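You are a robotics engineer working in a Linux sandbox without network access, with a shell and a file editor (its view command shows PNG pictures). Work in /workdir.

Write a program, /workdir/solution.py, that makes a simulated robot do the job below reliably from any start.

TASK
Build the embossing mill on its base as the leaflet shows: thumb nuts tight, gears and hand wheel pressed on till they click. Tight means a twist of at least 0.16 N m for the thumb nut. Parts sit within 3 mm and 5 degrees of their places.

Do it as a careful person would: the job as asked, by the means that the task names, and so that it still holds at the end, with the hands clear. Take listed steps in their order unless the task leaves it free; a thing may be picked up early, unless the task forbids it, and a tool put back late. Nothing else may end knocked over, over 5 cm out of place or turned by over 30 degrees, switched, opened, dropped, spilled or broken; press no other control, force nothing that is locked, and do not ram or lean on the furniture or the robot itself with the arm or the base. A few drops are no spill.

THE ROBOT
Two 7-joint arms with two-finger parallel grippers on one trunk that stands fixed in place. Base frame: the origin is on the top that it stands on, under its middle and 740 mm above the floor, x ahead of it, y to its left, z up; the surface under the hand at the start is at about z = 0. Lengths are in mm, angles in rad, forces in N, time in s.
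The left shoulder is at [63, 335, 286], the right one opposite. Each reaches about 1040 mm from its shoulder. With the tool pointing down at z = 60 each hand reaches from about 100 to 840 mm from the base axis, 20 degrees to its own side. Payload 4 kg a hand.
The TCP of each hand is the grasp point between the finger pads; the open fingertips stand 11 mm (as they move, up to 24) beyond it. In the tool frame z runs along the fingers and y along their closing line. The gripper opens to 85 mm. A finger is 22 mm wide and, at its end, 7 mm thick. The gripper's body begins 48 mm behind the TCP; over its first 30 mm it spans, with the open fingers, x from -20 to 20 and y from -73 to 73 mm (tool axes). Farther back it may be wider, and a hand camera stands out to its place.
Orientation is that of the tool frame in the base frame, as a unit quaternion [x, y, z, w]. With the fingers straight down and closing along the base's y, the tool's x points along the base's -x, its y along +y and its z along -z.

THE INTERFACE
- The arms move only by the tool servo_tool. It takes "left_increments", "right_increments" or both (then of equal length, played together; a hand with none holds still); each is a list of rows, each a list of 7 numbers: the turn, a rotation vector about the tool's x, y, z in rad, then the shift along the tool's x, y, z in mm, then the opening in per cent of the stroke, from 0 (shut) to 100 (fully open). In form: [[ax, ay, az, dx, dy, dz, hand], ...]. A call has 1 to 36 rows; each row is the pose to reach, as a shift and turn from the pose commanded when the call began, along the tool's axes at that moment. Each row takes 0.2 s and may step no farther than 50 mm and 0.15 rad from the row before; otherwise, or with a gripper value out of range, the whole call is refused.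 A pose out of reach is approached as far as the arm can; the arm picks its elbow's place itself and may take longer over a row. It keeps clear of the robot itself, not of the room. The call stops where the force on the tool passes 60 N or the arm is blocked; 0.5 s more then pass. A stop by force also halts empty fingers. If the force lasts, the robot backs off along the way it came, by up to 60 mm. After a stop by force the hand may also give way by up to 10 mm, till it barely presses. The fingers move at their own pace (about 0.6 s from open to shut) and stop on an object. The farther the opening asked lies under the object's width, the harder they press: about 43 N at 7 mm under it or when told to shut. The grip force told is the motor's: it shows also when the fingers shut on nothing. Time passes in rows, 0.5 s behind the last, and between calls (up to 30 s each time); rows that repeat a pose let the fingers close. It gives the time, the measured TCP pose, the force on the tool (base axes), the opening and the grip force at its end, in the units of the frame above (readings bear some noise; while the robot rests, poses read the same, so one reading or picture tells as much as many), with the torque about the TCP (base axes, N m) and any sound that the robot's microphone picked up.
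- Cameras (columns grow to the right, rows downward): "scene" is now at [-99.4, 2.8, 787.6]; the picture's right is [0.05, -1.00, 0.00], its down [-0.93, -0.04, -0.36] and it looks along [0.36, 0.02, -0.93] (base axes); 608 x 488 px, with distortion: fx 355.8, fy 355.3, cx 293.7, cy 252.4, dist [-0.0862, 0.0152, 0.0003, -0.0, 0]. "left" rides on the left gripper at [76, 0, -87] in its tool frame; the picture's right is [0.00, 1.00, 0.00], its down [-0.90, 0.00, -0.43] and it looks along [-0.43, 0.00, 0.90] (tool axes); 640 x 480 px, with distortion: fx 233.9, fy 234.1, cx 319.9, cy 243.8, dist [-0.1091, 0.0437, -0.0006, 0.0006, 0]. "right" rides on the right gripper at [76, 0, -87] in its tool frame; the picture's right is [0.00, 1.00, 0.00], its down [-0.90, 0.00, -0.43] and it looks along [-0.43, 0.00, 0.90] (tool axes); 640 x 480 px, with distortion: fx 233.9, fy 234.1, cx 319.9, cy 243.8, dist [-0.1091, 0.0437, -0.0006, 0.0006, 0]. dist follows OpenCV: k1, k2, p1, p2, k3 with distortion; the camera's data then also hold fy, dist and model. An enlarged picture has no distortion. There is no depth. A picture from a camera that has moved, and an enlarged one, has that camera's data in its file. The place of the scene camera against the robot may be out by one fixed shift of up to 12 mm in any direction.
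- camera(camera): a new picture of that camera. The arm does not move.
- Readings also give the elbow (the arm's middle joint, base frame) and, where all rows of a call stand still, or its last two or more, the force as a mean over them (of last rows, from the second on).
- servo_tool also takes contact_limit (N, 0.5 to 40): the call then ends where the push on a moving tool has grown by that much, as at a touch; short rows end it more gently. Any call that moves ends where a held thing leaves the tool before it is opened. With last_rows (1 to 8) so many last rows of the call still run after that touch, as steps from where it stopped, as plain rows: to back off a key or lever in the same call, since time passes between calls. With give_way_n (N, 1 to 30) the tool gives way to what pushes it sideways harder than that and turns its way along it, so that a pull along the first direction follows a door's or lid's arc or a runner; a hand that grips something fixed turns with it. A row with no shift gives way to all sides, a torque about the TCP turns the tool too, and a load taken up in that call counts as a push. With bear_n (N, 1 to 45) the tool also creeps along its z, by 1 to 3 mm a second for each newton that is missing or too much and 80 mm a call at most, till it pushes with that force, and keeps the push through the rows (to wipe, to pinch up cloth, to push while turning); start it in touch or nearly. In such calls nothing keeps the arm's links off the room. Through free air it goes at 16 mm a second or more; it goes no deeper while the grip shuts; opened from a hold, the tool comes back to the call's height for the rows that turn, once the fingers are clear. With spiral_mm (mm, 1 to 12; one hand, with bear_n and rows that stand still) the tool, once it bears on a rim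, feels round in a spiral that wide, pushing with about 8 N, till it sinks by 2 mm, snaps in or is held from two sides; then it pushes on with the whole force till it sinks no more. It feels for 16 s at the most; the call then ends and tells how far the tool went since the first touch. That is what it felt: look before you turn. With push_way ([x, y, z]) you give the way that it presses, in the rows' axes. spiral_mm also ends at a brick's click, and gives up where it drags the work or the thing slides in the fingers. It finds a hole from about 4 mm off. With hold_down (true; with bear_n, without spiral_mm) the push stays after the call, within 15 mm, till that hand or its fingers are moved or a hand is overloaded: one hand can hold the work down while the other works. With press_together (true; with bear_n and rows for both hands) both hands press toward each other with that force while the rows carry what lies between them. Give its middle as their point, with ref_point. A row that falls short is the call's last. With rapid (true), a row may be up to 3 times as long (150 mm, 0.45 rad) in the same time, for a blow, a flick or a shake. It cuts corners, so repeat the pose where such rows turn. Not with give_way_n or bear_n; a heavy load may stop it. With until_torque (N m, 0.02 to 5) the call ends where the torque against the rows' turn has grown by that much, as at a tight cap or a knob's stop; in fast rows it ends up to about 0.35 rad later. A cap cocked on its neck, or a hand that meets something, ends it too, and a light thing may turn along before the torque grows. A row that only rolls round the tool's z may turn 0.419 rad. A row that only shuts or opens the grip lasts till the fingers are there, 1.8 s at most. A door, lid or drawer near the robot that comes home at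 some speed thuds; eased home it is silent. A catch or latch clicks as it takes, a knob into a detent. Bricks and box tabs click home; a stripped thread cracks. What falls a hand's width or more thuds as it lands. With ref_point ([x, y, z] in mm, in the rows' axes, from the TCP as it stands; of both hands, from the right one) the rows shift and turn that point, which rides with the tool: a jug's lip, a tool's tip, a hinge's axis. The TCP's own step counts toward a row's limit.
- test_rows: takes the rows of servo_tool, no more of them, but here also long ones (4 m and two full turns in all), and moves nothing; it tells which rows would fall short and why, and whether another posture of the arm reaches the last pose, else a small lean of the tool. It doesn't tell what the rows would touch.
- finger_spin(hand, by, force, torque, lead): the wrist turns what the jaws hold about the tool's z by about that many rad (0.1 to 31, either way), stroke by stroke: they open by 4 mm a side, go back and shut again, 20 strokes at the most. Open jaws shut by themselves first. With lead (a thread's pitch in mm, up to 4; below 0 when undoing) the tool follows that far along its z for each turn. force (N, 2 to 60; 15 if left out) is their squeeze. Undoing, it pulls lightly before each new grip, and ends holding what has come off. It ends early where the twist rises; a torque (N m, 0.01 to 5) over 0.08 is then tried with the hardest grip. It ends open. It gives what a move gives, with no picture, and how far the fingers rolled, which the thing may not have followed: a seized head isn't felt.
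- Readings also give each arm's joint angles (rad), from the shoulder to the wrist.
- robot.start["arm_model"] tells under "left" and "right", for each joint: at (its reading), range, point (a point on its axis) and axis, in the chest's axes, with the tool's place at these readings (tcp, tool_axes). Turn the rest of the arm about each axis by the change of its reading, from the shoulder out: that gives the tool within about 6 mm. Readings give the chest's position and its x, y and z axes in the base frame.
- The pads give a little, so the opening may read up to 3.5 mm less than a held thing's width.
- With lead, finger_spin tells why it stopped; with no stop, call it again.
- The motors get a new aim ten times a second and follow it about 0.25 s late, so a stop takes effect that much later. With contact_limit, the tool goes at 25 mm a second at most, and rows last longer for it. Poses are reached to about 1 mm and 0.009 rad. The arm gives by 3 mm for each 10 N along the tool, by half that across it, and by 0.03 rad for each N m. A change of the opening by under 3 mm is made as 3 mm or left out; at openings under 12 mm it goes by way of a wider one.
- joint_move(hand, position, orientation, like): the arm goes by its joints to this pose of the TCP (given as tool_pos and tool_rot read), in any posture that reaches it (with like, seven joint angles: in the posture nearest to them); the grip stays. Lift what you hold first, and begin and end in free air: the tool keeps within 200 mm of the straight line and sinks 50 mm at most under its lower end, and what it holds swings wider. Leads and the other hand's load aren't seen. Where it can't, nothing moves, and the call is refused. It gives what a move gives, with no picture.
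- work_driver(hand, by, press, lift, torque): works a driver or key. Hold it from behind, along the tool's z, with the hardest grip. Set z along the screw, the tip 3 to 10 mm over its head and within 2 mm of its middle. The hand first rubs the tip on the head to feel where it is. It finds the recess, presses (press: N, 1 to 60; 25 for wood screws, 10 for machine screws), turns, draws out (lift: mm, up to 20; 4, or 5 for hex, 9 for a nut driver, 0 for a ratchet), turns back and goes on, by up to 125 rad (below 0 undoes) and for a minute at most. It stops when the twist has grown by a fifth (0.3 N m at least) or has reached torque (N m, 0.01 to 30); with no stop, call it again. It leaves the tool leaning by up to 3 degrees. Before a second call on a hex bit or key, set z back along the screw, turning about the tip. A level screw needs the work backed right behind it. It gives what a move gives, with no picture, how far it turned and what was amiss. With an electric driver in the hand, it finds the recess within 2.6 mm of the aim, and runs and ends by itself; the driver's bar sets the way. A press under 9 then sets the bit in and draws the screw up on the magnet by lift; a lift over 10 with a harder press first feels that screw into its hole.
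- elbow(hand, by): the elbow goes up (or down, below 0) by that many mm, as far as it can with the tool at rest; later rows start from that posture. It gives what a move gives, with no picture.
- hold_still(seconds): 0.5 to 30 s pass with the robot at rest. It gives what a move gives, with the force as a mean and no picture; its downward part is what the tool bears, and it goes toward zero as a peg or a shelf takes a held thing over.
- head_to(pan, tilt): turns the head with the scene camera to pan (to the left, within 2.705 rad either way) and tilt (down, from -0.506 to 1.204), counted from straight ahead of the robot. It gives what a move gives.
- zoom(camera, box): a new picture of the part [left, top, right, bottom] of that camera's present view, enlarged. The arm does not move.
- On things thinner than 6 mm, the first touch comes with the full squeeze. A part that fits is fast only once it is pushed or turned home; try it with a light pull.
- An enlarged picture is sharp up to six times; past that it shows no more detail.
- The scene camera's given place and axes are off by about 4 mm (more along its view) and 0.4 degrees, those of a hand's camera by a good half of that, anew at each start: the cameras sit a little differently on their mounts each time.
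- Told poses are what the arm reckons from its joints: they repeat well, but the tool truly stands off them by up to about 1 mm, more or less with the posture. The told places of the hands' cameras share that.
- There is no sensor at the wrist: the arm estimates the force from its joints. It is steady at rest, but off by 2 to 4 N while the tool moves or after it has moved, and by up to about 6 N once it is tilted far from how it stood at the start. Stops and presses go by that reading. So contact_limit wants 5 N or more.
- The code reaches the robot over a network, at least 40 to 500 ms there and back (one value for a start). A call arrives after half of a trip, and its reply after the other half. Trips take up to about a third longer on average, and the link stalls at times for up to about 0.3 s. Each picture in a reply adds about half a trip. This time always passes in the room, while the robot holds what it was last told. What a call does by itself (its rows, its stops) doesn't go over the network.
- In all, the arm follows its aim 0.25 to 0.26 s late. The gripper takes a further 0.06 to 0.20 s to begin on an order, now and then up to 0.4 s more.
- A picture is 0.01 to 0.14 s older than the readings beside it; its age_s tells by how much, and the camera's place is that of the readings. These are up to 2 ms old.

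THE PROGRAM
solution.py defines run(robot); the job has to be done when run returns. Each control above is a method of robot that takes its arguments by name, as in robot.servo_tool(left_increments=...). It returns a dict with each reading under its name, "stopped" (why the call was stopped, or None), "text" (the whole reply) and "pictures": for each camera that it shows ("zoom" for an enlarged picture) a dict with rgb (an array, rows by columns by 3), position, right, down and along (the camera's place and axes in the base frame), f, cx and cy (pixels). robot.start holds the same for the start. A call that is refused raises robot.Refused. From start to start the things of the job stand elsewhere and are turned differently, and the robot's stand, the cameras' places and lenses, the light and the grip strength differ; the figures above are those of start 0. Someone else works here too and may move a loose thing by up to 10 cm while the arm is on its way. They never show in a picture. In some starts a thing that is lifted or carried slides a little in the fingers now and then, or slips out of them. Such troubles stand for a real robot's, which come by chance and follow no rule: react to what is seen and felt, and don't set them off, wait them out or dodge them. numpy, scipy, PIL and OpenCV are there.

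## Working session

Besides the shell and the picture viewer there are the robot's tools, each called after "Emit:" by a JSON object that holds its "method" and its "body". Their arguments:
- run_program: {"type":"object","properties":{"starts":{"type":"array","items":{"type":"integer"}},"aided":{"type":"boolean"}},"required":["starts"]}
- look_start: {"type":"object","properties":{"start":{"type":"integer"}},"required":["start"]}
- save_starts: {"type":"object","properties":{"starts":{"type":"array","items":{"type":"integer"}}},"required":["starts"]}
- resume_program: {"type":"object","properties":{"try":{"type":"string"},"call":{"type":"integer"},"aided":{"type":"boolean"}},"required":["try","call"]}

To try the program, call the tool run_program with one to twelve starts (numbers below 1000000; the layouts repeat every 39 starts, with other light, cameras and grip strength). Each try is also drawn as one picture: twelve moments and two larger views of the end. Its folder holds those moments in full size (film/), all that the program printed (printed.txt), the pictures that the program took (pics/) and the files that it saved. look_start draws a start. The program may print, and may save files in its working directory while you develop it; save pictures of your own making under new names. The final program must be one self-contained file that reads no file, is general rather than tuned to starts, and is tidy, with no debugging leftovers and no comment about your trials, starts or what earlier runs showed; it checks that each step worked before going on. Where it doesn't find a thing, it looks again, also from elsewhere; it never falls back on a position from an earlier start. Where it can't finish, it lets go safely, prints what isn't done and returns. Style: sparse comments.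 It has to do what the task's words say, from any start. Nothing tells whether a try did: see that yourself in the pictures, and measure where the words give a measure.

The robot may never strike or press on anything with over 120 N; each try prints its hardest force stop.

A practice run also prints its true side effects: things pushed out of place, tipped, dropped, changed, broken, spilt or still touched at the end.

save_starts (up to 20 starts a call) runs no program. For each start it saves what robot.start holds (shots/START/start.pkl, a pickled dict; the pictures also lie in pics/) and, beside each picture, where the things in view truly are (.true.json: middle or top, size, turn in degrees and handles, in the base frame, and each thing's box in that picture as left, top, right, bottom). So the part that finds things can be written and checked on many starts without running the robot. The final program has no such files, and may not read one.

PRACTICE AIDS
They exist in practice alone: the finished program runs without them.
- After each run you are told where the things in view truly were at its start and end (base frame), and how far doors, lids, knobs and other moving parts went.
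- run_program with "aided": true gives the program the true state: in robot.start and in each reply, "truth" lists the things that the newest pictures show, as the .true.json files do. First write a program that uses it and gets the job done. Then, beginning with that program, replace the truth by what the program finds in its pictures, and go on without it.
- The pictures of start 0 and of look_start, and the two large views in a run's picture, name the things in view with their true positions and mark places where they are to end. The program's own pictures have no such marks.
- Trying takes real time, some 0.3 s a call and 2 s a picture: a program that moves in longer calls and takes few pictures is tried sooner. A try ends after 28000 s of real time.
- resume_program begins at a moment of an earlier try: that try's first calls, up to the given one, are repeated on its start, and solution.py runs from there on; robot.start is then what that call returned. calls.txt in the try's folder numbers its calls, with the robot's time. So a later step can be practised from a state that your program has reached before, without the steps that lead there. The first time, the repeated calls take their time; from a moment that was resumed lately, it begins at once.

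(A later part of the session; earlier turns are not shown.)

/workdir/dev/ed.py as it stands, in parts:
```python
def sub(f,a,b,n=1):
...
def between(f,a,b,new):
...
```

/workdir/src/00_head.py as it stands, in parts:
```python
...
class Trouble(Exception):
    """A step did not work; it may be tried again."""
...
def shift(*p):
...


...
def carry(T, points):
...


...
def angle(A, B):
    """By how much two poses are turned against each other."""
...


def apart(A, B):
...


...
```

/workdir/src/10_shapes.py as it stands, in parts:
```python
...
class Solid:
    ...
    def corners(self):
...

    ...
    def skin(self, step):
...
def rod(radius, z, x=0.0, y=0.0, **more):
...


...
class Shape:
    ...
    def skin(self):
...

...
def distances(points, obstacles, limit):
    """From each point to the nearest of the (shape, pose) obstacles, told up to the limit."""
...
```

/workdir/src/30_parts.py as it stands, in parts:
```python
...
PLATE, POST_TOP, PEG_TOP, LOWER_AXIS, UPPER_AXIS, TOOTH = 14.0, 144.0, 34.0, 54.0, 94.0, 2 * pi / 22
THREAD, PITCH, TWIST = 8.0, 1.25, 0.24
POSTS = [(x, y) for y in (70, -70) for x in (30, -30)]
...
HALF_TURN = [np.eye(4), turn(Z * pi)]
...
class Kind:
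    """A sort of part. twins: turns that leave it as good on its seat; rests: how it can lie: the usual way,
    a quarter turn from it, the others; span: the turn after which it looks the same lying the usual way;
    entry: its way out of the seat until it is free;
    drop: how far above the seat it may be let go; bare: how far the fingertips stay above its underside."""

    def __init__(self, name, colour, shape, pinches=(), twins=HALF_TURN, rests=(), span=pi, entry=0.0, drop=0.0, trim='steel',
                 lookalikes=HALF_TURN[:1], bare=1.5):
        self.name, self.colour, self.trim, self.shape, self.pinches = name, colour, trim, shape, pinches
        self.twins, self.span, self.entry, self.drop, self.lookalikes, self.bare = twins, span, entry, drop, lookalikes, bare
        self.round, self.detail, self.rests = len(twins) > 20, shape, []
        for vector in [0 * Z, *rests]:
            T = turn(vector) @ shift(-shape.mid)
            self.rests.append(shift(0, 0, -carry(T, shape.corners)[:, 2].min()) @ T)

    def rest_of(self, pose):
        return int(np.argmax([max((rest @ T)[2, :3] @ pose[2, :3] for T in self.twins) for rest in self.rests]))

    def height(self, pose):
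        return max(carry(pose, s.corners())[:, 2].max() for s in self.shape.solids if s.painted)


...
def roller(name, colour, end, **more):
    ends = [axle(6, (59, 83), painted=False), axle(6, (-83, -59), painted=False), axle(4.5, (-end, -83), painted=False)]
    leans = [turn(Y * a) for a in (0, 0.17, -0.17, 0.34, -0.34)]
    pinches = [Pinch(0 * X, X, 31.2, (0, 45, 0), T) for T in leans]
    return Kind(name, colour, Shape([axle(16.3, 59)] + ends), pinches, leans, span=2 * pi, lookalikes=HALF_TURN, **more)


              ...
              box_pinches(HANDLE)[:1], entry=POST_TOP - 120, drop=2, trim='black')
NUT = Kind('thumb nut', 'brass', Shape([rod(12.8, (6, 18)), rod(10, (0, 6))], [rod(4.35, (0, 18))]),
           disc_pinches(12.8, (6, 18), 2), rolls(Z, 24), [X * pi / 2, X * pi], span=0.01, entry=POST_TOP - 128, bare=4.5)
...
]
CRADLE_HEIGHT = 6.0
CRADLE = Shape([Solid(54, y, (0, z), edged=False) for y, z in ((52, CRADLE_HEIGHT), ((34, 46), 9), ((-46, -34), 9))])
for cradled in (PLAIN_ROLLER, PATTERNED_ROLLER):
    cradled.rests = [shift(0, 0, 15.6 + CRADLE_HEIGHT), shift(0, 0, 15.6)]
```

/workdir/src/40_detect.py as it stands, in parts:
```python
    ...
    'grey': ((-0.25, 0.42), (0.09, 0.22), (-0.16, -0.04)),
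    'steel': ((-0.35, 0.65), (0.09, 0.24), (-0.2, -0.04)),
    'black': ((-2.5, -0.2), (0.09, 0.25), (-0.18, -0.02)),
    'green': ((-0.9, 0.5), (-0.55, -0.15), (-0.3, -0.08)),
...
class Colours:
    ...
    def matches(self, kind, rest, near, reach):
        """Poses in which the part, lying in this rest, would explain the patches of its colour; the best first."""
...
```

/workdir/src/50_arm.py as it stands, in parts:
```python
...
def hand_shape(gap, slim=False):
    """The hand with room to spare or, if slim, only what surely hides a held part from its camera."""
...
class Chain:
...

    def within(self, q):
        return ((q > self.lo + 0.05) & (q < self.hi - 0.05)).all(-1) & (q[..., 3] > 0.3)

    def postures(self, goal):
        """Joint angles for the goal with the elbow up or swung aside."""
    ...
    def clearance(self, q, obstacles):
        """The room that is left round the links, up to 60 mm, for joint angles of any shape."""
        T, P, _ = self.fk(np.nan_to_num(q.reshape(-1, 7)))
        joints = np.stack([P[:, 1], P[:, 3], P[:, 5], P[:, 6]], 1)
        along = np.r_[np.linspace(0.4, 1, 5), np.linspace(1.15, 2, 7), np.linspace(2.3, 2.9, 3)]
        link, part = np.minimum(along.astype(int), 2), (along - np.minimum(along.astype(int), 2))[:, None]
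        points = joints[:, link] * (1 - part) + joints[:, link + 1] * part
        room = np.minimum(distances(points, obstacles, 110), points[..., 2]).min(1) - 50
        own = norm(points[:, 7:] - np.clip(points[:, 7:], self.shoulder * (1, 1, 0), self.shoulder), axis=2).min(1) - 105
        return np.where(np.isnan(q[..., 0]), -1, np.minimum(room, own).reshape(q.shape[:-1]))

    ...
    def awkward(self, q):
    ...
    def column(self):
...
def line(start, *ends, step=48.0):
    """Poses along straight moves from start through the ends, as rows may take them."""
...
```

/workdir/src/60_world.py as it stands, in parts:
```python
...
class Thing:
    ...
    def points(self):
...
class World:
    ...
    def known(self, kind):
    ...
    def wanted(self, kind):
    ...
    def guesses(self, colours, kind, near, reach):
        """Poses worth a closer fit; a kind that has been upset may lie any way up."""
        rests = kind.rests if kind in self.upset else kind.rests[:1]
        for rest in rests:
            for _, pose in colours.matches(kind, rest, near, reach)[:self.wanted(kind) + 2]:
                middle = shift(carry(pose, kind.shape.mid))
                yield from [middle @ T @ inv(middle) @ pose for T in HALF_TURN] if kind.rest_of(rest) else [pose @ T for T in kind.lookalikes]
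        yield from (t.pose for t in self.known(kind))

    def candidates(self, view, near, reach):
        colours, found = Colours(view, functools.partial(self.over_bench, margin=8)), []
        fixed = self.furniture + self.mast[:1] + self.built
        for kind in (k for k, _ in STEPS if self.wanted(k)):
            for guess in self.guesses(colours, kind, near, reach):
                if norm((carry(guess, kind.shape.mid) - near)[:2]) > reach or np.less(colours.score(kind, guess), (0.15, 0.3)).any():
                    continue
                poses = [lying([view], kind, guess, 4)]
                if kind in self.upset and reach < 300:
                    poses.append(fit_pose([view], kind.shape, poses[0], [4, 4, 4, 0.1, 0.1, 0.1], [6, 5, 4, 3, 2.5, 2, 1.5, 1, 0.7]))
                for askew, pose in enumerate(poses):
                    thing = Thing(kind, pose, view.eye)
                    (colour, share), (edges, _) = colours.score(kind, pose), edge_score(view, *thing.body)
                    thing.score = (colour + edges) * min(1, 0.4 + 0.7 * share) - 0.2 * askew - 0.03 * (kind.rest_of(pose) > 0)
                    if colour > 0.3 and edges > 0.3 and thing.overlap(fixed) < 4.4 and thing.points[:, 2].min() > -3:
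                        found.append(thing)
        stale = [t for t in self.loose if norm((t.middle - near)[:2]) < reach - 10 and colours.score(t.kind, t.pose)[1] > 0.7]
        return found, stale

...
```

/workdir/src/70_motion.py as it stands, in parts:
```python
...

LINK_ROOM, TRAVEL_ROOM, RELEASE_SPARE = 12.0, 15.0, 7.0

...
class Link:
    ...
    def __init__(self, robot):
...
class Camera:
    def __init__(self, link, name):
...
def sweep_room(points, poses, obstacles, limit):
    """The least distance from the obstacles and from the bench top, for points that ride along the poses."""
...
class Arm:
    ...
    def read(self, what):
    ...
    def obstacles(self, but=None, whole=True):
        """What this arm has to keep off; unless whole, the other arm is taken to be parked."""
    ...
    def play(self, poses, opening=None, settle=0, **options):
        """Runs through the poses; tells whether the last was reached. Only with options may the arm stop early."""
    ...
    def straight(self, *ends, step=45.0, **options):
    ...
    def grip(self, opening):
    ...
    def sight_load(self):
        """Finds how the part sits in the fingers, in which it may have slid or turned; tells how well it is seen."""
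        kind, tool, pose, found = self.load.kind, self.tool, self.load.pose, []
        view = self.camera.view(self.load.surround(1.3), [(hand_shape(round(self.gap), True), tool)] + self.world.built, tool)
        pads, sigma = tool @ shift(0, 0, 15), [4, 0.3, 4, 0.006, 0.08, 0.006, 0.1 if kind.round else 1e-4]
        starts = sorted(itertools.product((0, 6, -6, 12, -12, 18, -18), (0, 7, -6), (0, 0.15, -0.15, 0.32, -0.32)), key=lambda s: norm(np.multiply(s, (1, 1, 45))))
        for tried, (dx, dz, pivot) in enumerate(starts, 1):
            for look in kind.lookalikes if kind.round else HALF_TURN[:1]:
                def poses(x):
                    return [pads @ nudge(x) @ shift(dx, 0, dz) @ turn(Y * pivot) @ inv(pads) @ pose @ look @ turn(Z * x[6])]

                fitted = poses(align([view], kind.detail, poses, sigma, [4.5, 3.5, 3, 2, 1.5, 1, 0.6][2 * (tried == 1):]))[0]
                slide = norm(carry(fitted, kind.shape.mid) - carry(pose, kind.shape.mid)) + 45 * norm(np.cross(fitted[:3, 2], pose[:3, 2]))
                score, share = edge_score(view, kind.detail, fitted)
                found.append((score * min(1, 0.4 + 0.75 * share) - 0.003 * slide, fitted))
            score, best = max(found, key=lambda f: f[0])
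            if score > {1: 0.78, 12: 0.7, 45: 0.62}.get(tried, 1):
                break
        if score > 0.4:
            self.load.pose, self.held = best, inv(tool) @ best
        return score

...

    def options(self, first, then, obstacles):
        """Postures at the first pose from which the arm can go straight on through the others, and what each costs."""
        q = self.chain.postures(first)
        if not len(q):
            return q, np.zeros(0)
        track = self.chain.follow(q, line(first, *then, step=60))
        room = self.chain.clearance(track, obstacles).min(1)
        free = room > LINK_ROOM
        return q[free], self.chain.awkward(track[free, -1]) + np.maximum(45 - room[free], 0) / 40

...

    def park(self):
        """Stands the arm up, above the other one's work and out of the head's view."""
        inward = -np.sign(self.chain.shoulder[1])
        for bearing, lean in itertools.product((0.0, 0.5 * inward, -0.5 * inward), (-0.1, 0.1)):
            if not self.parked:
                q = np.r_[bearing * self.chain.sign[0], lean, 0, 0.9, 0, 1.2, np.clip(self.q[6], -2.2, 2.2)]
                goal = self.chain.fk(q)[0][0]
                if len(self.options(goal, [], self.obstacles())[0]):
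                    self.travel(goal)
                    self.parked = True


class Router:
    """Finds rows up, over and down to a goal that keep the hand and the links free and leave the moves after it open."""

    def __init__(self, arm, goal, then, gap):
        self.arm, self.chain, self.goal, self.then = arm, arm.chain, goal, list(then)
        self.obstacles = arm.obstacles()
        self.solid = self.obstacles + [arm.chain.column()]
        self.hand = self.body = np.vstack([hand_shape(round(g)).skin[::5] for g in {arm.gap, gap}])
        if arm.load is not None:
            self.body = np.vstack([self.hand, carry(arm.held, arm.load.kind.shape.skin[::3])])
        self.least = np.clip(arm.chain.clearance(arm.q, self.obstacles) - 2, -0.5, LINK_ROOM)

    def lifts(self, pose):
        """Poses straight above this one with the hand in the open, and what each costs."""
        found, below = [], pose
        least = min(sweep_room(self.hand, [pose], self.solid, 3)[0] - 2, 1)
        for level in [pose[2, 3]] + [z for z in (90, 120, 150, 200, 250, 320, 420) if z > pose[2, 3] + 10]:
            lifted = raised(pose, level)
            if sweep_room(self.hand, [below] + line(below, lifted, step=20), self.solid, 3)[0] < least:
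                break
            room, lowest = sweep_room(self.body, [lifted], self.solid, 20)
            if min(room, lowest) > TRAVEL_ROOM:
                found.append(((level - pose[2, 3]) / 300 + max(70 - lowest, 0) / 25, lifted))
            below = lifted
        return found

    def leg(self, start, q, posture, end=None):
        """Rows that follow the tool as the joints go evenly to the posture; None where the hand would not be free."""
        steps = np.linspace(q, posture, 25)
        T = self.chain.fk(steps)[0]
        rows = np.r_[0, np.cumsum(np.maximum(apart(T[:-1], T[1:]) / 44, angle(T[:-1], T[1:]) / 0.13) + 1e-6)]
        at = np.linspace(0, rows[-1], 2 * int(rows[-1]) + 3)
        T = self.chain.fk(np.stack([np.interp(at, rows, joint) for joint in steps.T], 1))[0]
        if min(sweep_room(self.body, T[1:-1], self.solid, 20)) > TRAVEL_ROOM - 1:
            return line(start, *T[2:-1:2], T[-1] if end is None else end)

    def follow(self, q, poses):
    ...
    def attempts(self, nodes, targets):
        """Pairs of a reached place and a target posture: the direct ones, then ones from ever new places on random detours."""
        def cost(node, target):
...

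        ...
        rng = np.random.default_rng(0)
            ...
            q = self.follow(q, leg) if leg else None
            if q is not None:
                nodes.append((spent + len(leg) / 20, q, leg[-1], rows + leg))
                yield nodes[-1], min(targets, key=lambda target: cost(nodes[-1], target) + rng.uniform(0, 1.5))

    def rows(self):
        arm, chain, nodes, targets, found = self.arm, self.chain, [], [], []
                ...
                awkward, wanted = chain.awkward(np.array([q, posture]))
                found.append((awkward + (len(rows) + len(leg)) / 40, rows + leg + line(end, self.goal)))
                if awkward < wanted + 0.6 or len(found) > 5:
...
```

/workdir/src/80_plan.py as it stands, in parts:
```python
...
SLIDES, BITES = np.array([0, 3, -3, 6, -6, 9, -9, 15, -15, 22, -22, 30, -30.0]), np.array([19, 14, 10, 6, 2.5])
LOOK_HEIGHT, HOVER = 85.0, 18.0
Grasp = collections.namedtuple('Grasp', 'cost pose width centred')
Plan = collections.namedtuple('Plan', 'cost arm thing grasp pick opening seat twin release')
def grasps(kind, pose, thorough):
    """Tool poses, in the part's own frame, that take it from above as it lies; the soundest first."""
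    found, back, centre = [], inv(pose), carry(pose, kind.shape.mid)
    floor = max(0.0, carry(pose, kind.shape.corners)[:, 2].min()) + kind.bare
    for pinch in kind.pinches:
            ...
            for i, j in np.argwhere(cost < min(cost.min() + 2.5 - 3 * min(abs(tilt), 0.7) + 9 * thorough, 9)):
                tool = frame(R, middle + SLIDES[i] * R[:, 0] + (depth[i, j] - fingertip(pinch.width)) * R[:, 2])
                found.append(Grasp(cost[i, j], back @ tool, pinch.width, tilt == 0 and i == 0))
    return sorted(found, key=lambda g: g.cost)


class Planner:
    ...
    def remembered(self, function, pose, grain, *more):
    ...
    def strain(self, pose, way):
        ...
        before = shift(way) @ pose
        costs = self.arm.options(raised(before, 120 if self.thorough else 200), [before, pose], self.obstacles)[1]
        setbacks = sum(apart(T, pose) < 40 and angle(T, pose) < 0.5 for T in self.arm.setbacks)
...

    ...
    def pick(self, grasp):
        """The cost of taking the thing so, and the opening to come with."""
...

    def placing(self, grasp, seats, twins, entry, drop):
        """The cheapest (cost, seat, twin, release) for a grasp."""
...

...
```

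```bash
cd /workdir && for d in runs/027_start*; do echo "## $d"; awk '/===== 14/{f=1} /===== 18/{f=0} f' $d/log.txt | grep -E "advance|finger_spin|pressed" | grep -v text | sed -e 's/np.float64//g; s/array//g; s/  */ /g' | awk '/advance/{print} /pressed/{print}' | cut -c1-150 | head -8; done; grep -h -B2 "left the fingers" runs/027*/log.txt | grep servo_tool | cut -c1-200
```

```text
## runs/027_start0
[266 577s r1253] advance (True, (5.0, 11.0, 3, 6), 'part', ([ 0.57, -0.01, 6.59, 0.02, -0.03, -0.08])) (4.0s)
[267 579s r1257] pressed -0.0 moment [ 0.31 -0.56 -0.01]
[286 806s r1578] advance (True, (5.0, 11.0, 3, 6), 'part', ([-0.27, -1.01, 7.15, -0.03, -0.04, -0.16])) (3.3s)
[287 807s r1580] pressed 0.0 moment [-0.17 0.08 0.03]
## runs/027_start1
[265 535s r1091] advance (True, (5.0, 11.0, 3, 6), 'part', ([ 0.12, 0.41, 6.81, -0.07, 0.02, -0.11])) (5.3s)
[266 537s r1094] pressed -0.0 moment [ 0.18 0.02 -0.16]
[283 742s r1454] advance (True, (5.0, 11.0, 3, 6), 'part', ([ 0.99, 0.09, 6.07, 0.32, -0.02, 0.06])) (2.4s)
[284 744s r1456] pressed 0.0 moment [ 0.08 0.11 -0.18]
[319 999s r1744] advance (True, (5.0, 11.0, 3, 6), 'part', ([0.45, 0.01, 6.5 , 0.12, 0.09, 0.05])) (2.7s)
[320 1000s r1746] pressed 0.0 moment [0.42 0.07 0.07]
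## runs/027_start10
[294 652s r1307] advance (True, (5.0, 11.0, 3, 6), 'part', ([-0.2 , -0.26, 7.12, -0.12, 0.26, -0.27])) (5.0s)
[295 654s r1310] pressed 0.0 moment [-0.02 -0.06 -0.07]
## runs/027_start11
## runs/027_start17
[257 553s r1317] advance (True, (5.0, 11.0, 3, 6), 'part', ([ 1.2 , -0.23, 7.66, 0.2 , -0.39, 0.16])) (5.6s)
[258 554s r1320] pressed 0.0 moment [ 0.04 -0.39 -0.15]
[277 772s r1619] pressed 8.3 moment [ 0.04 -0.32 0.05]
[278 773s r1621] advance (True, (5.0, 11.0, 3, 6), 'part', ([ 0.39, 1.63, 7.95, 0.12, 0.06, -0.04])) (8.0s)
[279 774s r1623] pressed 0.0 moment [ 0. -0.3 0.08]
[307 1020s r1919] advance (True, (5.0, 11.0, 3, 6), 'part', ([ 0.12, 0.68, 6.8 , -0.6 , 0.23, 0.24])) (2.4s)
[308 1021s r1920] pressed 0.0 moment [-0.12 0.02 0.13]
## runs/027_start2
[251 533s r1206] advance (True, (5.0, 11.0, 3, 6), 'part', ([ 0.05, 1.12, 6.95, 0.22, -0.27, -0.03])) (6.6s)
[252 534s r1210] pressed 0.0 moment [0.35 0.29 0.37]
[269 755s r1569] advance (True, (5.0, 11.0, 3, 6), 'part', ([-0.15, -0.09, 5.02, 0.02, -0.04, 0.33])) (2.7s)
[270 756s r1570] pressed 0.2 moment [ 0.22 -0.11 0.33]
[304 858s r1811] advance (True, (5.0, 11.0, 3, 6), 'part', ([-0.66, 0.22, 6.45, 0.06, -0.05, 0.16])) (3.3s)
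[305 859s r1813] pressed -0.0 moment [-0.07 0.18 0.25]
[337 1124s r2198] advance (True, (5.0, 11.0, 3, 6), 'part', ([-0.02, 0.98, 7.56, -0.15, 0.13, -0.21])) (2.6s)
[338 1126s r2200] pressed 0.0 moment [-0.35 0.6 0.35]
## runs/027_start30
## runs/027_start4
[250 483s r970] advance (True, (5.0, 11.0, 3, 6), 'part', ([-0.07, -0.55, 7.02, 0. , 0.05, -0.04])) (2.1s)
[251 484s r971] pressed 0.0 moment [0.19 0.06 0.16]
[268 696s r1406] advance (True, (5.0, 11.0, 3, 6), 'part', ([-0.8 , 0.3 , 8.44, -0.13, 0.38, 0.23])) (3.8s)
[269 697s r1408] pressed 2.3 moment [0.28 0.1 0.08]
[287 928s r1686] pressed 8.4 moment [ 0.3 -0.02 0.16]
[288 928s r1687] advance (True, (5.0, 11.0, 3, 6), 'part', ([-1. , 1.36, 6.7 , -0.31, -0.06, -0.73])) (18.6s)
[289 930s r1689] pressed 0.0 moment [ 0.25 -0.02 0.15]
[306 1141s r1912] advance (True, (5.0, 11.0, 3, 6), 'part', ([-0.11, -0.59, 6.57, -0.29, -0.14, 0.14])) (2.6s)
## runs/027_start5
[238 498s r1034] advance (True, (5.0, 11.0, 3, 6), 'part', ([ 0.12, -1.52, 7.21, -0.52, -0.05, 0.04])) (5.7s)
[239 499s r1038] pressed 0.0 moment [0.2 0.22 0.23]
[257 708s r1449] pressed 8.8 moment [0.02 0.34 0.17]
[258 709s r1450] advance (True, (5.0, 11.0, 3, 6), 'part', ([-1.68, 1.11, 6. , -0.34, -0.28, 0.16])) (10.3s)
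[259 710s r1452] pressed 0.0 moment [0. 0.3 0.21]
[277 934s r1707] advance (True, (5.0, 11.0, 3, 6), 'part', ([-0.19, 0.43, 7.21, -0.31, -0.15, 0.05])) (2.5s)
[278 935s r1709] pressed 0.0 moment [0.26 0. 0.15]
[310 1188s r1988] pressed 8.5 moment [0.03 0.3 0.2 ]
## runs/027_start6
[452 1478s r2860] pressed 7.6 moment [0.09 0.04 0.19]
[453 1480s r2862] advance (True, (5.0, 11.0, 3, 6), 'part', ([ 0.17, -0.77, 6.06, -0.3 , -0.28, -0.83])) (28.2s)
[454 1481s r2864] pressed 0.0 moment [0.1 0.08 0.18]
[472 1694s r3099] pressed 8.4 moment [ 0. -0.17 0.18]
[473 1695s r3101] advance (True, (5.0, 11.0, 3, 6), 'part', ([-1.47, 0.3 , 6. , 0. , -0.04, 0.02])) (12.2s)
[474 1696s r3104] pressed 0.0 moment [-0.03 -0.13 0.2 ]
[492 1917s r3359] pressed 8.2 moment [ 0.09 -0.01 0.13]
[493 1918s r3360] advance (True, (5.0, 11.0, 3, 6), 'part', ([-1.35, -1.13, 6.86, -0.06, 0.15, -0.01])) (10.1s)
## runs/027_start7
[279 678s r1777] pressed 8.4 moment [-0.21 -0.07 0.04]
[280 679s r1779] advance (True, (5.0, 11.0, 3, 6), 'part', ([ 0.38, 2.07, 7.16, -0.28, -0.02, -0.05])) (11.2s)
[281 680s r1780] pressed 0.1 moment [-0.19 -0.07 0.05]
[299 888s r2044] pressed 8.7 moment [ 0.03 -0.3 -0.05]
[300 889s r2045] advance (True, (5.0, 11.0, 3, 6), 'part', ([-0.6 , 1.96, 6.22, -0.08, -0.04, 0.03])) (12.8s)
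[301 890s r2047] pressed 0.0 moment [ 0.03 -0.26 -0.03]
[319 1112s r2325] advance (True, (5.0, 11.0, 3, 6), 'part', ([-0.26, 0.02, 6.64, 0.18, 0.16, -0.44])) (2.3s)
[320 1113s r2327] pressed 0.0 moment [-0.2 0.12 -0.01]
## runs/027_start9
[246 526s r959] advance (True, (5.0, 11.0, 3, 6), 'part', ([ 0.24, -0.94, 7.81, -0.32, -0.09, 0.27])) (2.6s)
[247 527s r961] pressed 0.0 moment [-0.07 -0.2 0.03]
[265 747s r1370] advance (True, (5.0, 11.0, 3, 6), 'part', ([ 0.04, -0.45, 7.51, 0.08, -0.03, 0.26])) (4.6s)
[266 748s r1373] pressed 0.0 moment [-0.05 -0.18 0.13]
[283 962s r1657] advance (True, (5.0, 11.0, 3, 6), 'part', ([-0.85, 0.46, 7.72, 0.14, -0.12, 0.26])) (3.4s)
[284 964s r1659] pressed 0.7 moment [ 0.16 -0.43 -0.05]
[314 1216s r1974] advance (True, (5.0, 11.0, 3, 6), 'part', ([-0.8 , 0.23, 6.5 , -0.12, 0.04, -0.21])) (2.9s)
[315 1218s r1976] pressed 0.0 moment [ 0.09 -0.37 -0.01]
[60 154s r379] servo_tool left 14 {} [471.1, 305.2, 165.4] gap 43.0 F [1.5, 1.1, -0.9] err [ 0.  0.  0.  0.  0. -0.] STOP stopped in row 5 (left hand): the held thing left the tool; the commanded pose
[297 950s r1688] servo_tool left 10 {} [408.3, 11.9, 138.7] gap 14.3 F [1.3, 0.6, 1.2] err [ 0.  0.  0.  0. -0. -0.] STOP stopped in row 4 (left hand): the held thing left the tool; the commanded pose
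[345 1335s r2656] servo_tool right 10 {} [454.3, -77.7, 119.4] gap 14.3 F [1.5, -1.6, -0.7] err [ 0.  0.  0.  0.  0. -0.] STOP stopped in row 3 (right hand): the held thing left the tool; the commande
[207 493s r961] servo_tool left 12 {} [298.7, 180.4, 195.2] gap 8.4 F [-0.3, -0.4, 1.7] err [ 0.  0.  0. -0. -0. -0.] STOP stopped in row 10 (left hand): the held thing left the tool; the commanded po
[251 579s r1150] servo_tool left 13 {} [435.1, -193.6, 135.3] gap 4.0 F [-1.3, 0.5, 0.4] err [ 0.  0.  0. -0. -0. -0.] STOP stopped in row 3 (left hand): the held thing left the tool; the commanded po
[263 598s r1181] servo_tool left 13 {} [434.0, -153.1, 152.4] gap 5.5 F [-0.9, 1.3, 1.0] err [0. 0. 0. 0. 0. 0.] STOP stopped in row 4 (left hand): the held thing left the tool; the commanded pose is 
[312 867s r1582] servo_tool right 12 {} [374.1, -200.0, 60.8] gap 14.4 F [-0.6, -0.8, 0.2] err [ 0.  0.  0.  0. -0. -0.] STOP stopped in row 11 (right hand): the held thing left the tool; the commande
[327 907s r1623] servo_tool left 18 {} [333.3, -0.1, 200.3] gap 14.4 F [-1.1, -0.2, 0.6] err [ 0.  0.  0.  0. -0. -0.] STOP stopped in row 10 (left hand): the held thing left the tool; the commanded p
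[80 177s r412] servo_tool left 11 {} [323.9, 234.4, 182.1] gap 9.7 F [1.0, -0.3, -0.8] err [ 0.  0.  0. -0.  0.  0.] STOP stopped in row 5 (left hand): the held thing left the tool; the commanded pose
[176 362s r774] servo_tool right 8 {} [550.3, -351.1, 200.3] gap 9.2 F [0.0, 0.0, -1.3] err [ 0.  0.  0. -0. -0. -0.] STOP stopped in row 4 (right hand): the held thing left the tool; the commanded po
[241 526s r1262] servo_tool right 10 {} [366.8, -205.3, 137.6] gap 14.3 F [-0.7, -0.8, 0.7] err [ 0.  0.  0.  0.  0. -0.] STOP stopped in row 4 (right hand): the held thing left the tool; the commande
[80 201s r476] servo_tool left 17 {} [603.7, 97.9, 152.7] gap 9.6 F [0.2, 0.9, 0.6] err [ 0.  0.  0. -0. -0.  0.] STOP stopped in row 4 (left hand): the held thing left the tool; the commanded pose is
[358 1280s r2374] servo_tool left 13 {} [410.4, 17.3, 148.9] gap 9.1 F [-0.5, 0.1, -0.6] err [ 0.  0.  0.  0.  0. -0.] STOP stopped in row 4 (left hand): the held thing left the tool; the commanded po
```

```bash
cd /workdir && dev/s 027_start30 300; dev/l 027_start30 0 9999 220 | grep -E "update|choose" | grep -n "black" | cut -c1-260 | tail -8; cat dev/dry_patch.py; cat dev/hook.py 2>/dev/null
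```

```text
## 027_start30
  3 side c@57: sp
  4 side c@73: RELOC
  5 plain @100: SL109(0.54 0,-0,-0d)
  6 white @115: sp
  8 patter@145: SL152(0.51 0,-0,1d)
  9 black @160: sp
  10 black@175: !!<run_path>.Hopeless: no hand can take the black bearing
1:28 update 18 [('pressure pad', 246.5, 55.6, 3.9, 91, 1.75), ('side cheek', 288.9, 232.1, 20.0, 64, 1.75), ('hand wheel', 351.9, -343.1, 20.0, -21, 1.73), ('black bearing', 173.5, -180.7, 8.9, 77, 1.71), ('blue gear', 487
12:75 update 15 [('side cheek', 289.9, -81.3, 19.8, 6, 1.63), ('black bearing', 350.3, 7.1, 8.6, 8, 1.5)]
22:117 update 13 [('pressure pad', 452.3, 183.7, 3.4, 55, 1.77), ('white bearing', 357.3, 126.5, 20.2, 0, 1.69), ('black bearing', 350.8, 5.8, 8.0, 8, 1.64)]
31:160 choose ('black bearing', 'left', 4.46, 'grasp', ([ -0. , -0. , 31.58, 0. , 179.99, -0. ]), 'tilt', 0, 'open', (36.0), 'rel', 9.9, ([ 0., 70., 94.])) (3.9s)
32:162 update 11 [('pressure pad', 246.2, 55.7, 3.4, 91, 1.78), ('black bearing', 351.8, 6.3, 8.2, 8, 1.58)]
33:162 choose ('black bearing', 'left', 3.12, 'grasp', ([ -0.01, -0. , 31.58, 0. , 179.98, -0. ]), 'tilt', 0, 'open', (36.0), 'rel', 9.9, ([ 0., 70., 94.])) (0.6s)
35:177 update 10 [('black bearing', 173.8, -180.6, 8.3, 77, 1.65)]
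```

```bash
cd /workdir && cat > /tmp/e1.py <<'EOF'
exec(open('/workdir/dev/ed.py').read())
# parts
sub('30_parts.py',"rod(10, (0, 6))], [rod(4.35","rod(8.2, (0, 6))], [rod(4.35")
sub('30_parts.py','''    entry: its way out of the seat until it is free;
    drop: how far above the seat it may be let go; bare: how far the fingertips stay above its underside."""''','''    entry: its way out of the seat until it is free; drop: how far above the seat it may be let go;
    bare: how far the fingertips should stay above its underside; levels: the heights it lies at, the usual one first."""''')
sub('30_parts.py',"lookalikes=HALF_TURN[:1], bare=1.5):","lookalikes=HALF_TURN[:1], bare=1.5, levels=(0,)):")
sub('30_parts.py',"self.round, self.detail, self.rests = len(twins) > 20, shape, []","self.round, self.detail, self.levels, self.rests = len(twins) > 20, shape, levels, []")
sub('30_parts.py',"    def height(self, pose):",'''    def laid(self, rest):
        """The poses in this rest that differ by more than a turn about the vertical."""
        return list({tuple(np.round((self.rests[rest] @ T)[2, :3], 2) + 0): self.rests[rest] @ T for T in self.twins}.values())

    def height(self, pose):''')
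sub('30_parts.py',"span=2 * pi, lookalikes=HALF_TURN, **more)","span=2 * pi, lookalikes=HALF_TURN,\n                levels=(CRADLE_HEIGHT - 0.6, -0.6), **more)")
sub('30_parts.py',"THREAD, PITCH, TWIST = 8.0, 1.25, 0.24","THREAD, PITCH, TWIST, CRADLE_HEIGHT = 8.0, 1.25, 0.24, 6.0")
sub('30_parts.py',"CRADLE_HEIGHT = 6.0\nCRADLE =","CRADLE =")
between('30_parts.py',"for cradled in",None,"")
# colours
sub('40_detect.py',"'steel': ((-0.35, 0.65),","'steel': ((-0.35, 1.3),")
sub('40_detect.py',"    'black': (","    'wood': ((-0.3, 0.5), (0.22, 0.3), (-0.4, -0.28)),\n    'black': (")
# arm
sub('50_arm.py','''    def within(self, q):
        return ((q > self.lo + 0.05) & (q < self.hi - 0.05)).all(-1) & (q[..., 3] > 0.3)''','''    def within(self, q, spare=0.0):
        return ((q > self.lo + 0.05 + spare) & (q < self.hi - 0.05 - spare)).all(-1) & (q[..., 3] > 0.3 + spare)''')
sub('50_arm.py',"room = np.minimum(distances(points, obstacles, 110), points[..., 2]).min(1) - 50","room = (np.minimum(distances(points, obstacles, 110), points[..., 2]) - np.where(along == 1, 62, 50)).min(1)")
sub('50_arm.py',"up to 60 mm, for","up to 48 mm, for")
# world
between('60_world.py',"        rests = kind.rests if kind in self.upset","    def candidates",'''        count = None if kind in self.upset else 1
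        for rest, level in itertools.product(kind.rests[:count], kind.levels[:count]):
            for _, pose in colours.matches(kind, shift(0, 0, level) @ rest, near, reach)[:self.wanted(kind) + 2]:
                middle = shift(carry(pose, kind.shape.mid))
                yield from [middle @ T @ inv(middle) @ pose for T in HALF_TURN] if kind.rest_of(rest) else [pose @ T for T in kind.lookalikes]
        for thing in self.known(kind):
            errors = np.array(kind.levels) - carry(thing.pose, kind.shape.corners)[:, 2].min()
            yield shift(0, 0, min(errors, key=abs) * (np.abs(errors).min() < 3)) @ thing.pose

''')
# motion
sub('70_motion.py',"LINK_ROOM, TRAVEL_ROOM, RELEASE_SPARE = 12.0,","LINK_ROOM, TRAVEL_ROOM, RELEASE_SPARE = 10.0,")
sub('70_motion.py',"[4, 0.3, 4, 0.006, 0.08","[4, 0.8, 4, 0.006, 0.08")
sub('70_motion.py',"kind, tool, pose, found = self.load.kind, self.tool, self.load.pose, []","kind, tool, found = self.load.kind, self.tool, []\n        pose = self.load.pose = tool @ self.held")
between('70_motion.py',"    def options(self","    def park",'''    def options(self, first, then, obstacles, spare=0.0):
        """Postures at the first pose from which the arm can go straight on through the others, and what each costs."""
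        q = self.chain.postures(first)
        if not len(q):
            return q, np.zeros(0)
        track = self.chain.follow(q, line(first, *then, step=60))
        room = self.chain.clearance(track, obstacles).min(1)
        free = (room > LINK_ROOM + spare) & self.chain.within(track, spare / 150).all(1)
        return q[free], self.chain.awkward(track[free, -1]) + np.maximum(45 - room[free], 0) / 40

    def router(self):
        return Router(self, self.gap, self.obstacles(), self.load and (self.load.kind.shape, self.held))

    def travel(self, goal, then=(), opening=None):
        if opening is not None and abs(opening - self.gap) > 3:
            free = [pose for _, pose in self.router().lifts(self.tool) if self.room([pose], opening) > 5]
            if free and apart(free[0], self.tool) > 1:
                self.straight(free[0])
            self.grip(opening)
        self.play(self.router().rows(goal, then), settle=2)

''')
between('70_motion.py',"    def __init__(self, arm, goal, then, gap):","    def lifts",'''    def __init__(self, arm, gap, obstacles, load=None):
        self.arm, self.chain, self.obstacles = arm, arm.chain, obstacles
        self.solid = obstacles + [arm.chain.column()]
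        self.hand = self.body = hand_shape(round(gap)).skin[::3]
        if load:
            self.body = np.vstack([self.hand, carry(load[1], load[0].skin[::3])])
        self.least = np.clip(arm.chain.clearance(arm.q, obstacles) - 2, -0.5, LINK_ROOM)

''')
sub('70_motion.py',"    def leg(self, start",'''    def landings(self, goal, then, spare=0.0):
        """Cost, posture and pose of the ways to come down to the goal and go on from it."""
        lifts = self.lifts(goal) if sweep_room(self.hand, [goal], self.solid, 3)[0] > 1 else ()
        return [(cost + more, q, end) for cost, end in lifts for q, more in zip(*self.arm.options(end, [goal, *then], self.obstacles, spare))]

    def leg(self, start''')
between('70_motion.py',"    def rows(self):","            if q is not None:\n                awkward",'''    def rows(self, goal, then):
        arm, chain, nodes, targets, found = self.arm, self.chain, [], self.landings(goal, then), []
        if not targets:
            raise Trouble(f'the {arm.side} hand has no room')
        for cost, start in self.lifts(arm.tool):
            q = self.follow(arm.q, line(arm.tool, start))
            if q is not None:
                nodes.append((cost, q, start, line(arm.tool, start)))
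        for (spent, q, start, rows), (_, posture, end) in self.attempts(nodes or [(0, arm.q, arm.tool, [])], targets):
            leg = self.leg(start, q, posture, end)
            q = None if leg is None else self.follow(q, leg + line(end, goal) + line(goal, *then, step=60))
''')
sub('70_motion.py',"line(end, self.goal)))","line(end, goal)))")
# planner
sub('80_plan.py',"LOOK_HEIGHT, HOVER = 85.0, 18.0","LOOK_HEIGHT, HOVER, LINK_SPARE = 85.0, 18.0, 4.0")
sub('80_plan.py',"'cost pose width centred'","'cost pose width'")
sub('80_plan.py',"pinch.width, tilt == 0 and i == 0))","pinch.width))")
sub('80_plan.py',"[:, 2].min()) + kind.bare","[:, 2].min()) + (1.5 if thorough else kind.bare)")
sub('80_plan.py',"[before, pose], self.obstacles)[1]","[before, pose], self.obstacles, LINK_SPARE)[1]")
between('80_plan.py',"    def placing(self",None,'''    def places(self, grasp, seats, twins, drop):
        """(cost, seat, twin) wherever the hand would come from above and keep off the bench; the cheapest first."""
        tools = (np.array(seats)[:, None] @ np.array(twins) @ grasp.pose).reshape(-1, 4, 4)
        lowest = tools[:, 2, 3] + (tools[:, 2, :3] @ hand_shape(round(grasp.width + RELEASE_SPARE)).corners.T).min(1) + drop
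        costs = 0.3 * np.abs(tools[:, 2, 1]) + 0.03 * angle(tools, self.thing.pose @ grasp.pose)
        fit = np.flatnonzero((tools[:, 2, 2] < 0.05) & (np.abs(tools[:, 2, 1]) < 0.75) & (lowest > 0.5))
        return [(costs[i], seats[i // len(twins)], twins[i % len(twins)]) for i in sorted(fit, key=costs.take)]

    def placing(self, grasp, places, entry, drop):
        """The cheapest (cost, seat, twin, release) for a grasp."""
        best = np.inf, None, None, None
        for least, seat, twin in places:
            if least < best[0] - 0.2:
                cost, release = self.remembered(self.place, seat @ twin @ grasp.pose, 0.7, grasp.width, tuple(np.round(seat[:3, 2], 3)), entry, drop)
                best = min(best, (cost + least, seat, twin, release), key=lambda b: b[0])
        return best

    def reachable(self, plan, entry):
        coming = Router(self.arm, plan.opening, self.obstacles + [self.thing.body])
        going = Router(self.arm, plan.grasp.width, self.obstacles, (self.kind.shape, inv(plan.grasp.pose)))
        over, down = (plan.seat @ shift(0, 0, h) @ plan.twin @ plan.grasp.pose for h in (entry + HOVER, plan.release))
        return coming.landings(shift(0, 0, LOOK_HEIGHT) @ plan.pick, [plan.pick], LINK_SPARE) and going.landings(over, [down], LINK_SPARE)

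    def plan(self, seats, twins, entry, drop, bound=np.inf):
        best, now, enough = None, self.arm.tool, np.inf
        for grasp in grasps(self.kind, self.thing.pose, self.thorough):
            if grasp.cost >= min(bound, enough):
                break
            tool = self.thing.pose @ grasp.pose
            cost = grasp.cost + 0.1 * angle(now, tool) * (not self.arm.parked)
            places = self.places(grasp, seats, twins, drop)
            if not places or cost + self.remembered(self.strain, tool, 25, (0, 0, LOOK_HEIGHT)) >= bound:
                continue
            if self.room([tool], min(grasp.width + 6, 85)) < 1:
                continue
            there, *where = self.placing(grasp, places, entry, drop)
            here, opening = self.pick(grasp) if cost + there < bound else (np.inf, None)
            plan = Plan(cost + there + here, self.arm, self.thing, grasp, tool, opening, *where)
            if plan.cost < bound and self.reachable(plan, entry):
                best, bound, enough = plan, plan.cost, min(enough, grasp.cost + 0.5)
        return best
''')
EOF
python3 /tmp/e1.py; sed -n 1,30p dev/t9.py; ls -la dev/t*.py dev/col.py dev/rol.py; cat dev/rol.py
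```

```text
exec(open('/workdir/dev/load.py').read())
import re
_bi=base_in
def base_in(v,g,s):
    r=_bi(v,g,s); print('      ',s,round(r[0],2),pv(r[1])); return r
for d in sys.argv[1:]:
  s=int(d.split('start')[1]); d='runs/'+d
  st=pickle.load(open(f'/workdir/shots/{s%39}/start.pkl','rb')); _ROBOT[0].start=st; job=Job(_ROBOT[0]); world=job.world
  whole=zview(job,d,1,'scene',False); world.mill=world.find_base(whole)
  close=zview(job,d,2,'scene',False)
  world.mill = fit_pose([close], BASE.shape, world.mill, [4, 4, 4, 0.005, 0.005, 0.02], [4, 3, 2, 1.5]); print(d,pv(world.mill))
  world.face_triangle([close]); world.find_room(whole)
  Ls=open(d+'/log.txt').read()
  for side in ('right','left'):
    ns=[int(n) for n in re.findall(r'\[(\d+) [^\]]*\] zoom '+side,Ls)][:4]
    if len(ns)<4: continue
    views=[zview(job,d,n,side,False) for n in ns]; t=time.time()
    r=hand_eye(views,world.mill)
    print(side, r and ('corr',pv(r[0]),'mill',pv(r[1])), round(time.time()-t,1))
-rw-r--r-- 1 agent agent 1589 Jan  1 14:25 dev/col.py
-rw-r--r-- 1 agent agent 1801 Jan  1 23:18 dev/rol.py
-rw-r--r-- 1 agent agent  457 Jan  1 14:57 dev/t1.py
-rw-r--r-- 1 agent agent  919 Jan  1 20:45 dev/t10.py
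-rw-r--r-- 1 agent agent 1292 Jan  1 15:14 dev/t2.py
-rw-r--r-- 1 agent agent  577 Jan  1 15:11 dev/t3.py
-rw-r--r-- 1 agent agent  564 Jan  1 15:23 dev/t4.py
-rw-r--r-- 1 agent agent  991 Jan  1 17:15 dev/t5.py
-rw-r--r-- 1 agent agent  949 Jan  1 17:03 dev/t6.py
-rw-r--r-- 1 agent agent  787 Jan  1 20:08 dev/t7.py
-rw-r--r-- 1 agent agent  791 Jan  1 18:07 dev/t8.py
-rw-r--r-- 1 agent agent  976 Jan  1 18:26 dev/t9.py
exec(open('/workdir/dev/load.py').read())
import re
def truth(s,name):
    for f in glob.glob(f'/workdir/shots/{s}/**/*.true.json',recursive=True):
        j=json.load(open(f))
        for t in (j if isinstance(j,list) else j.get('things',[])):
            if t['name']==name: return t
def rcases():
  for d in sorted(glob.glob('/workdir/runs/027_*')):
    s=int(d.split('start')[1]); txt=open(d+'/log.txt').read()
    for step,ck,kind in ((5,'p4',PLAIN_ROLLER),(8,'p7',PATTERNED_ROLLER)):
        if f'===== {step} ' not in txt: continue
        t=txt.split(f'===== {step} ')[1].split('=====')[0]
        m=re.search(r'\[(\d+) \S+ \S+\] zoom (left|right)',t)
        job=restore(f'{d}/{ck}.ck'); v=zview(job,d,int(m[1]),m[2]); yield s,job,v,kind
if __name__=='__main__':
  print(truth(6,'plain roller'))
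  for s,job,v,kind in rcases():
    w=job.world
    if not w.known(kind): print(s,'unknown'); continue
    t=w.known(kind)[0]; out=[]
    for r in (14.5,15,15.5,16.3,17):
        sh=Shape([axle(r,59)]+kind.shape.solids[1:]); k=copy.copy(kind); k.shape=sh
        best=max(((edge_score(v,sh,P)[0],P) for P in (lying([v],k,t.pose@shift(0,y,0),4) for y in (0,5,-5))),key=lambda f:f[0]); out.append(best[0])
    c=Colours(v,functools.partial(w.over_bench,margin=8)); sh=shades(v.image); some=sh[c.free(0)>0][::7]; bl=some[:,2]-some[:,1]; sh-=np.median(some[bl>=min(np.median(bl),np.percentile(bl,85)-0.05)],0)
    def at(P): px=v.project(P).astype(int); px=px[((px>0)&(px<v.size-1)).all(1)]; return np.median(sh[px[:,1],px[:,0]],0)
    cr=[T for S,T in w.furniture if len(S.solids)==3]
    print(s,kind.name[:5],np.array(out),'wood',at(carry(cr[0],[(x,y,6) for x in (-5,0,5) for y in range(-28,29,4)])) if cr else None,'body',at(carry(best[1],[(x,y,13) for x in (-8,0,8) for y in range(-48,49,4)])))
```

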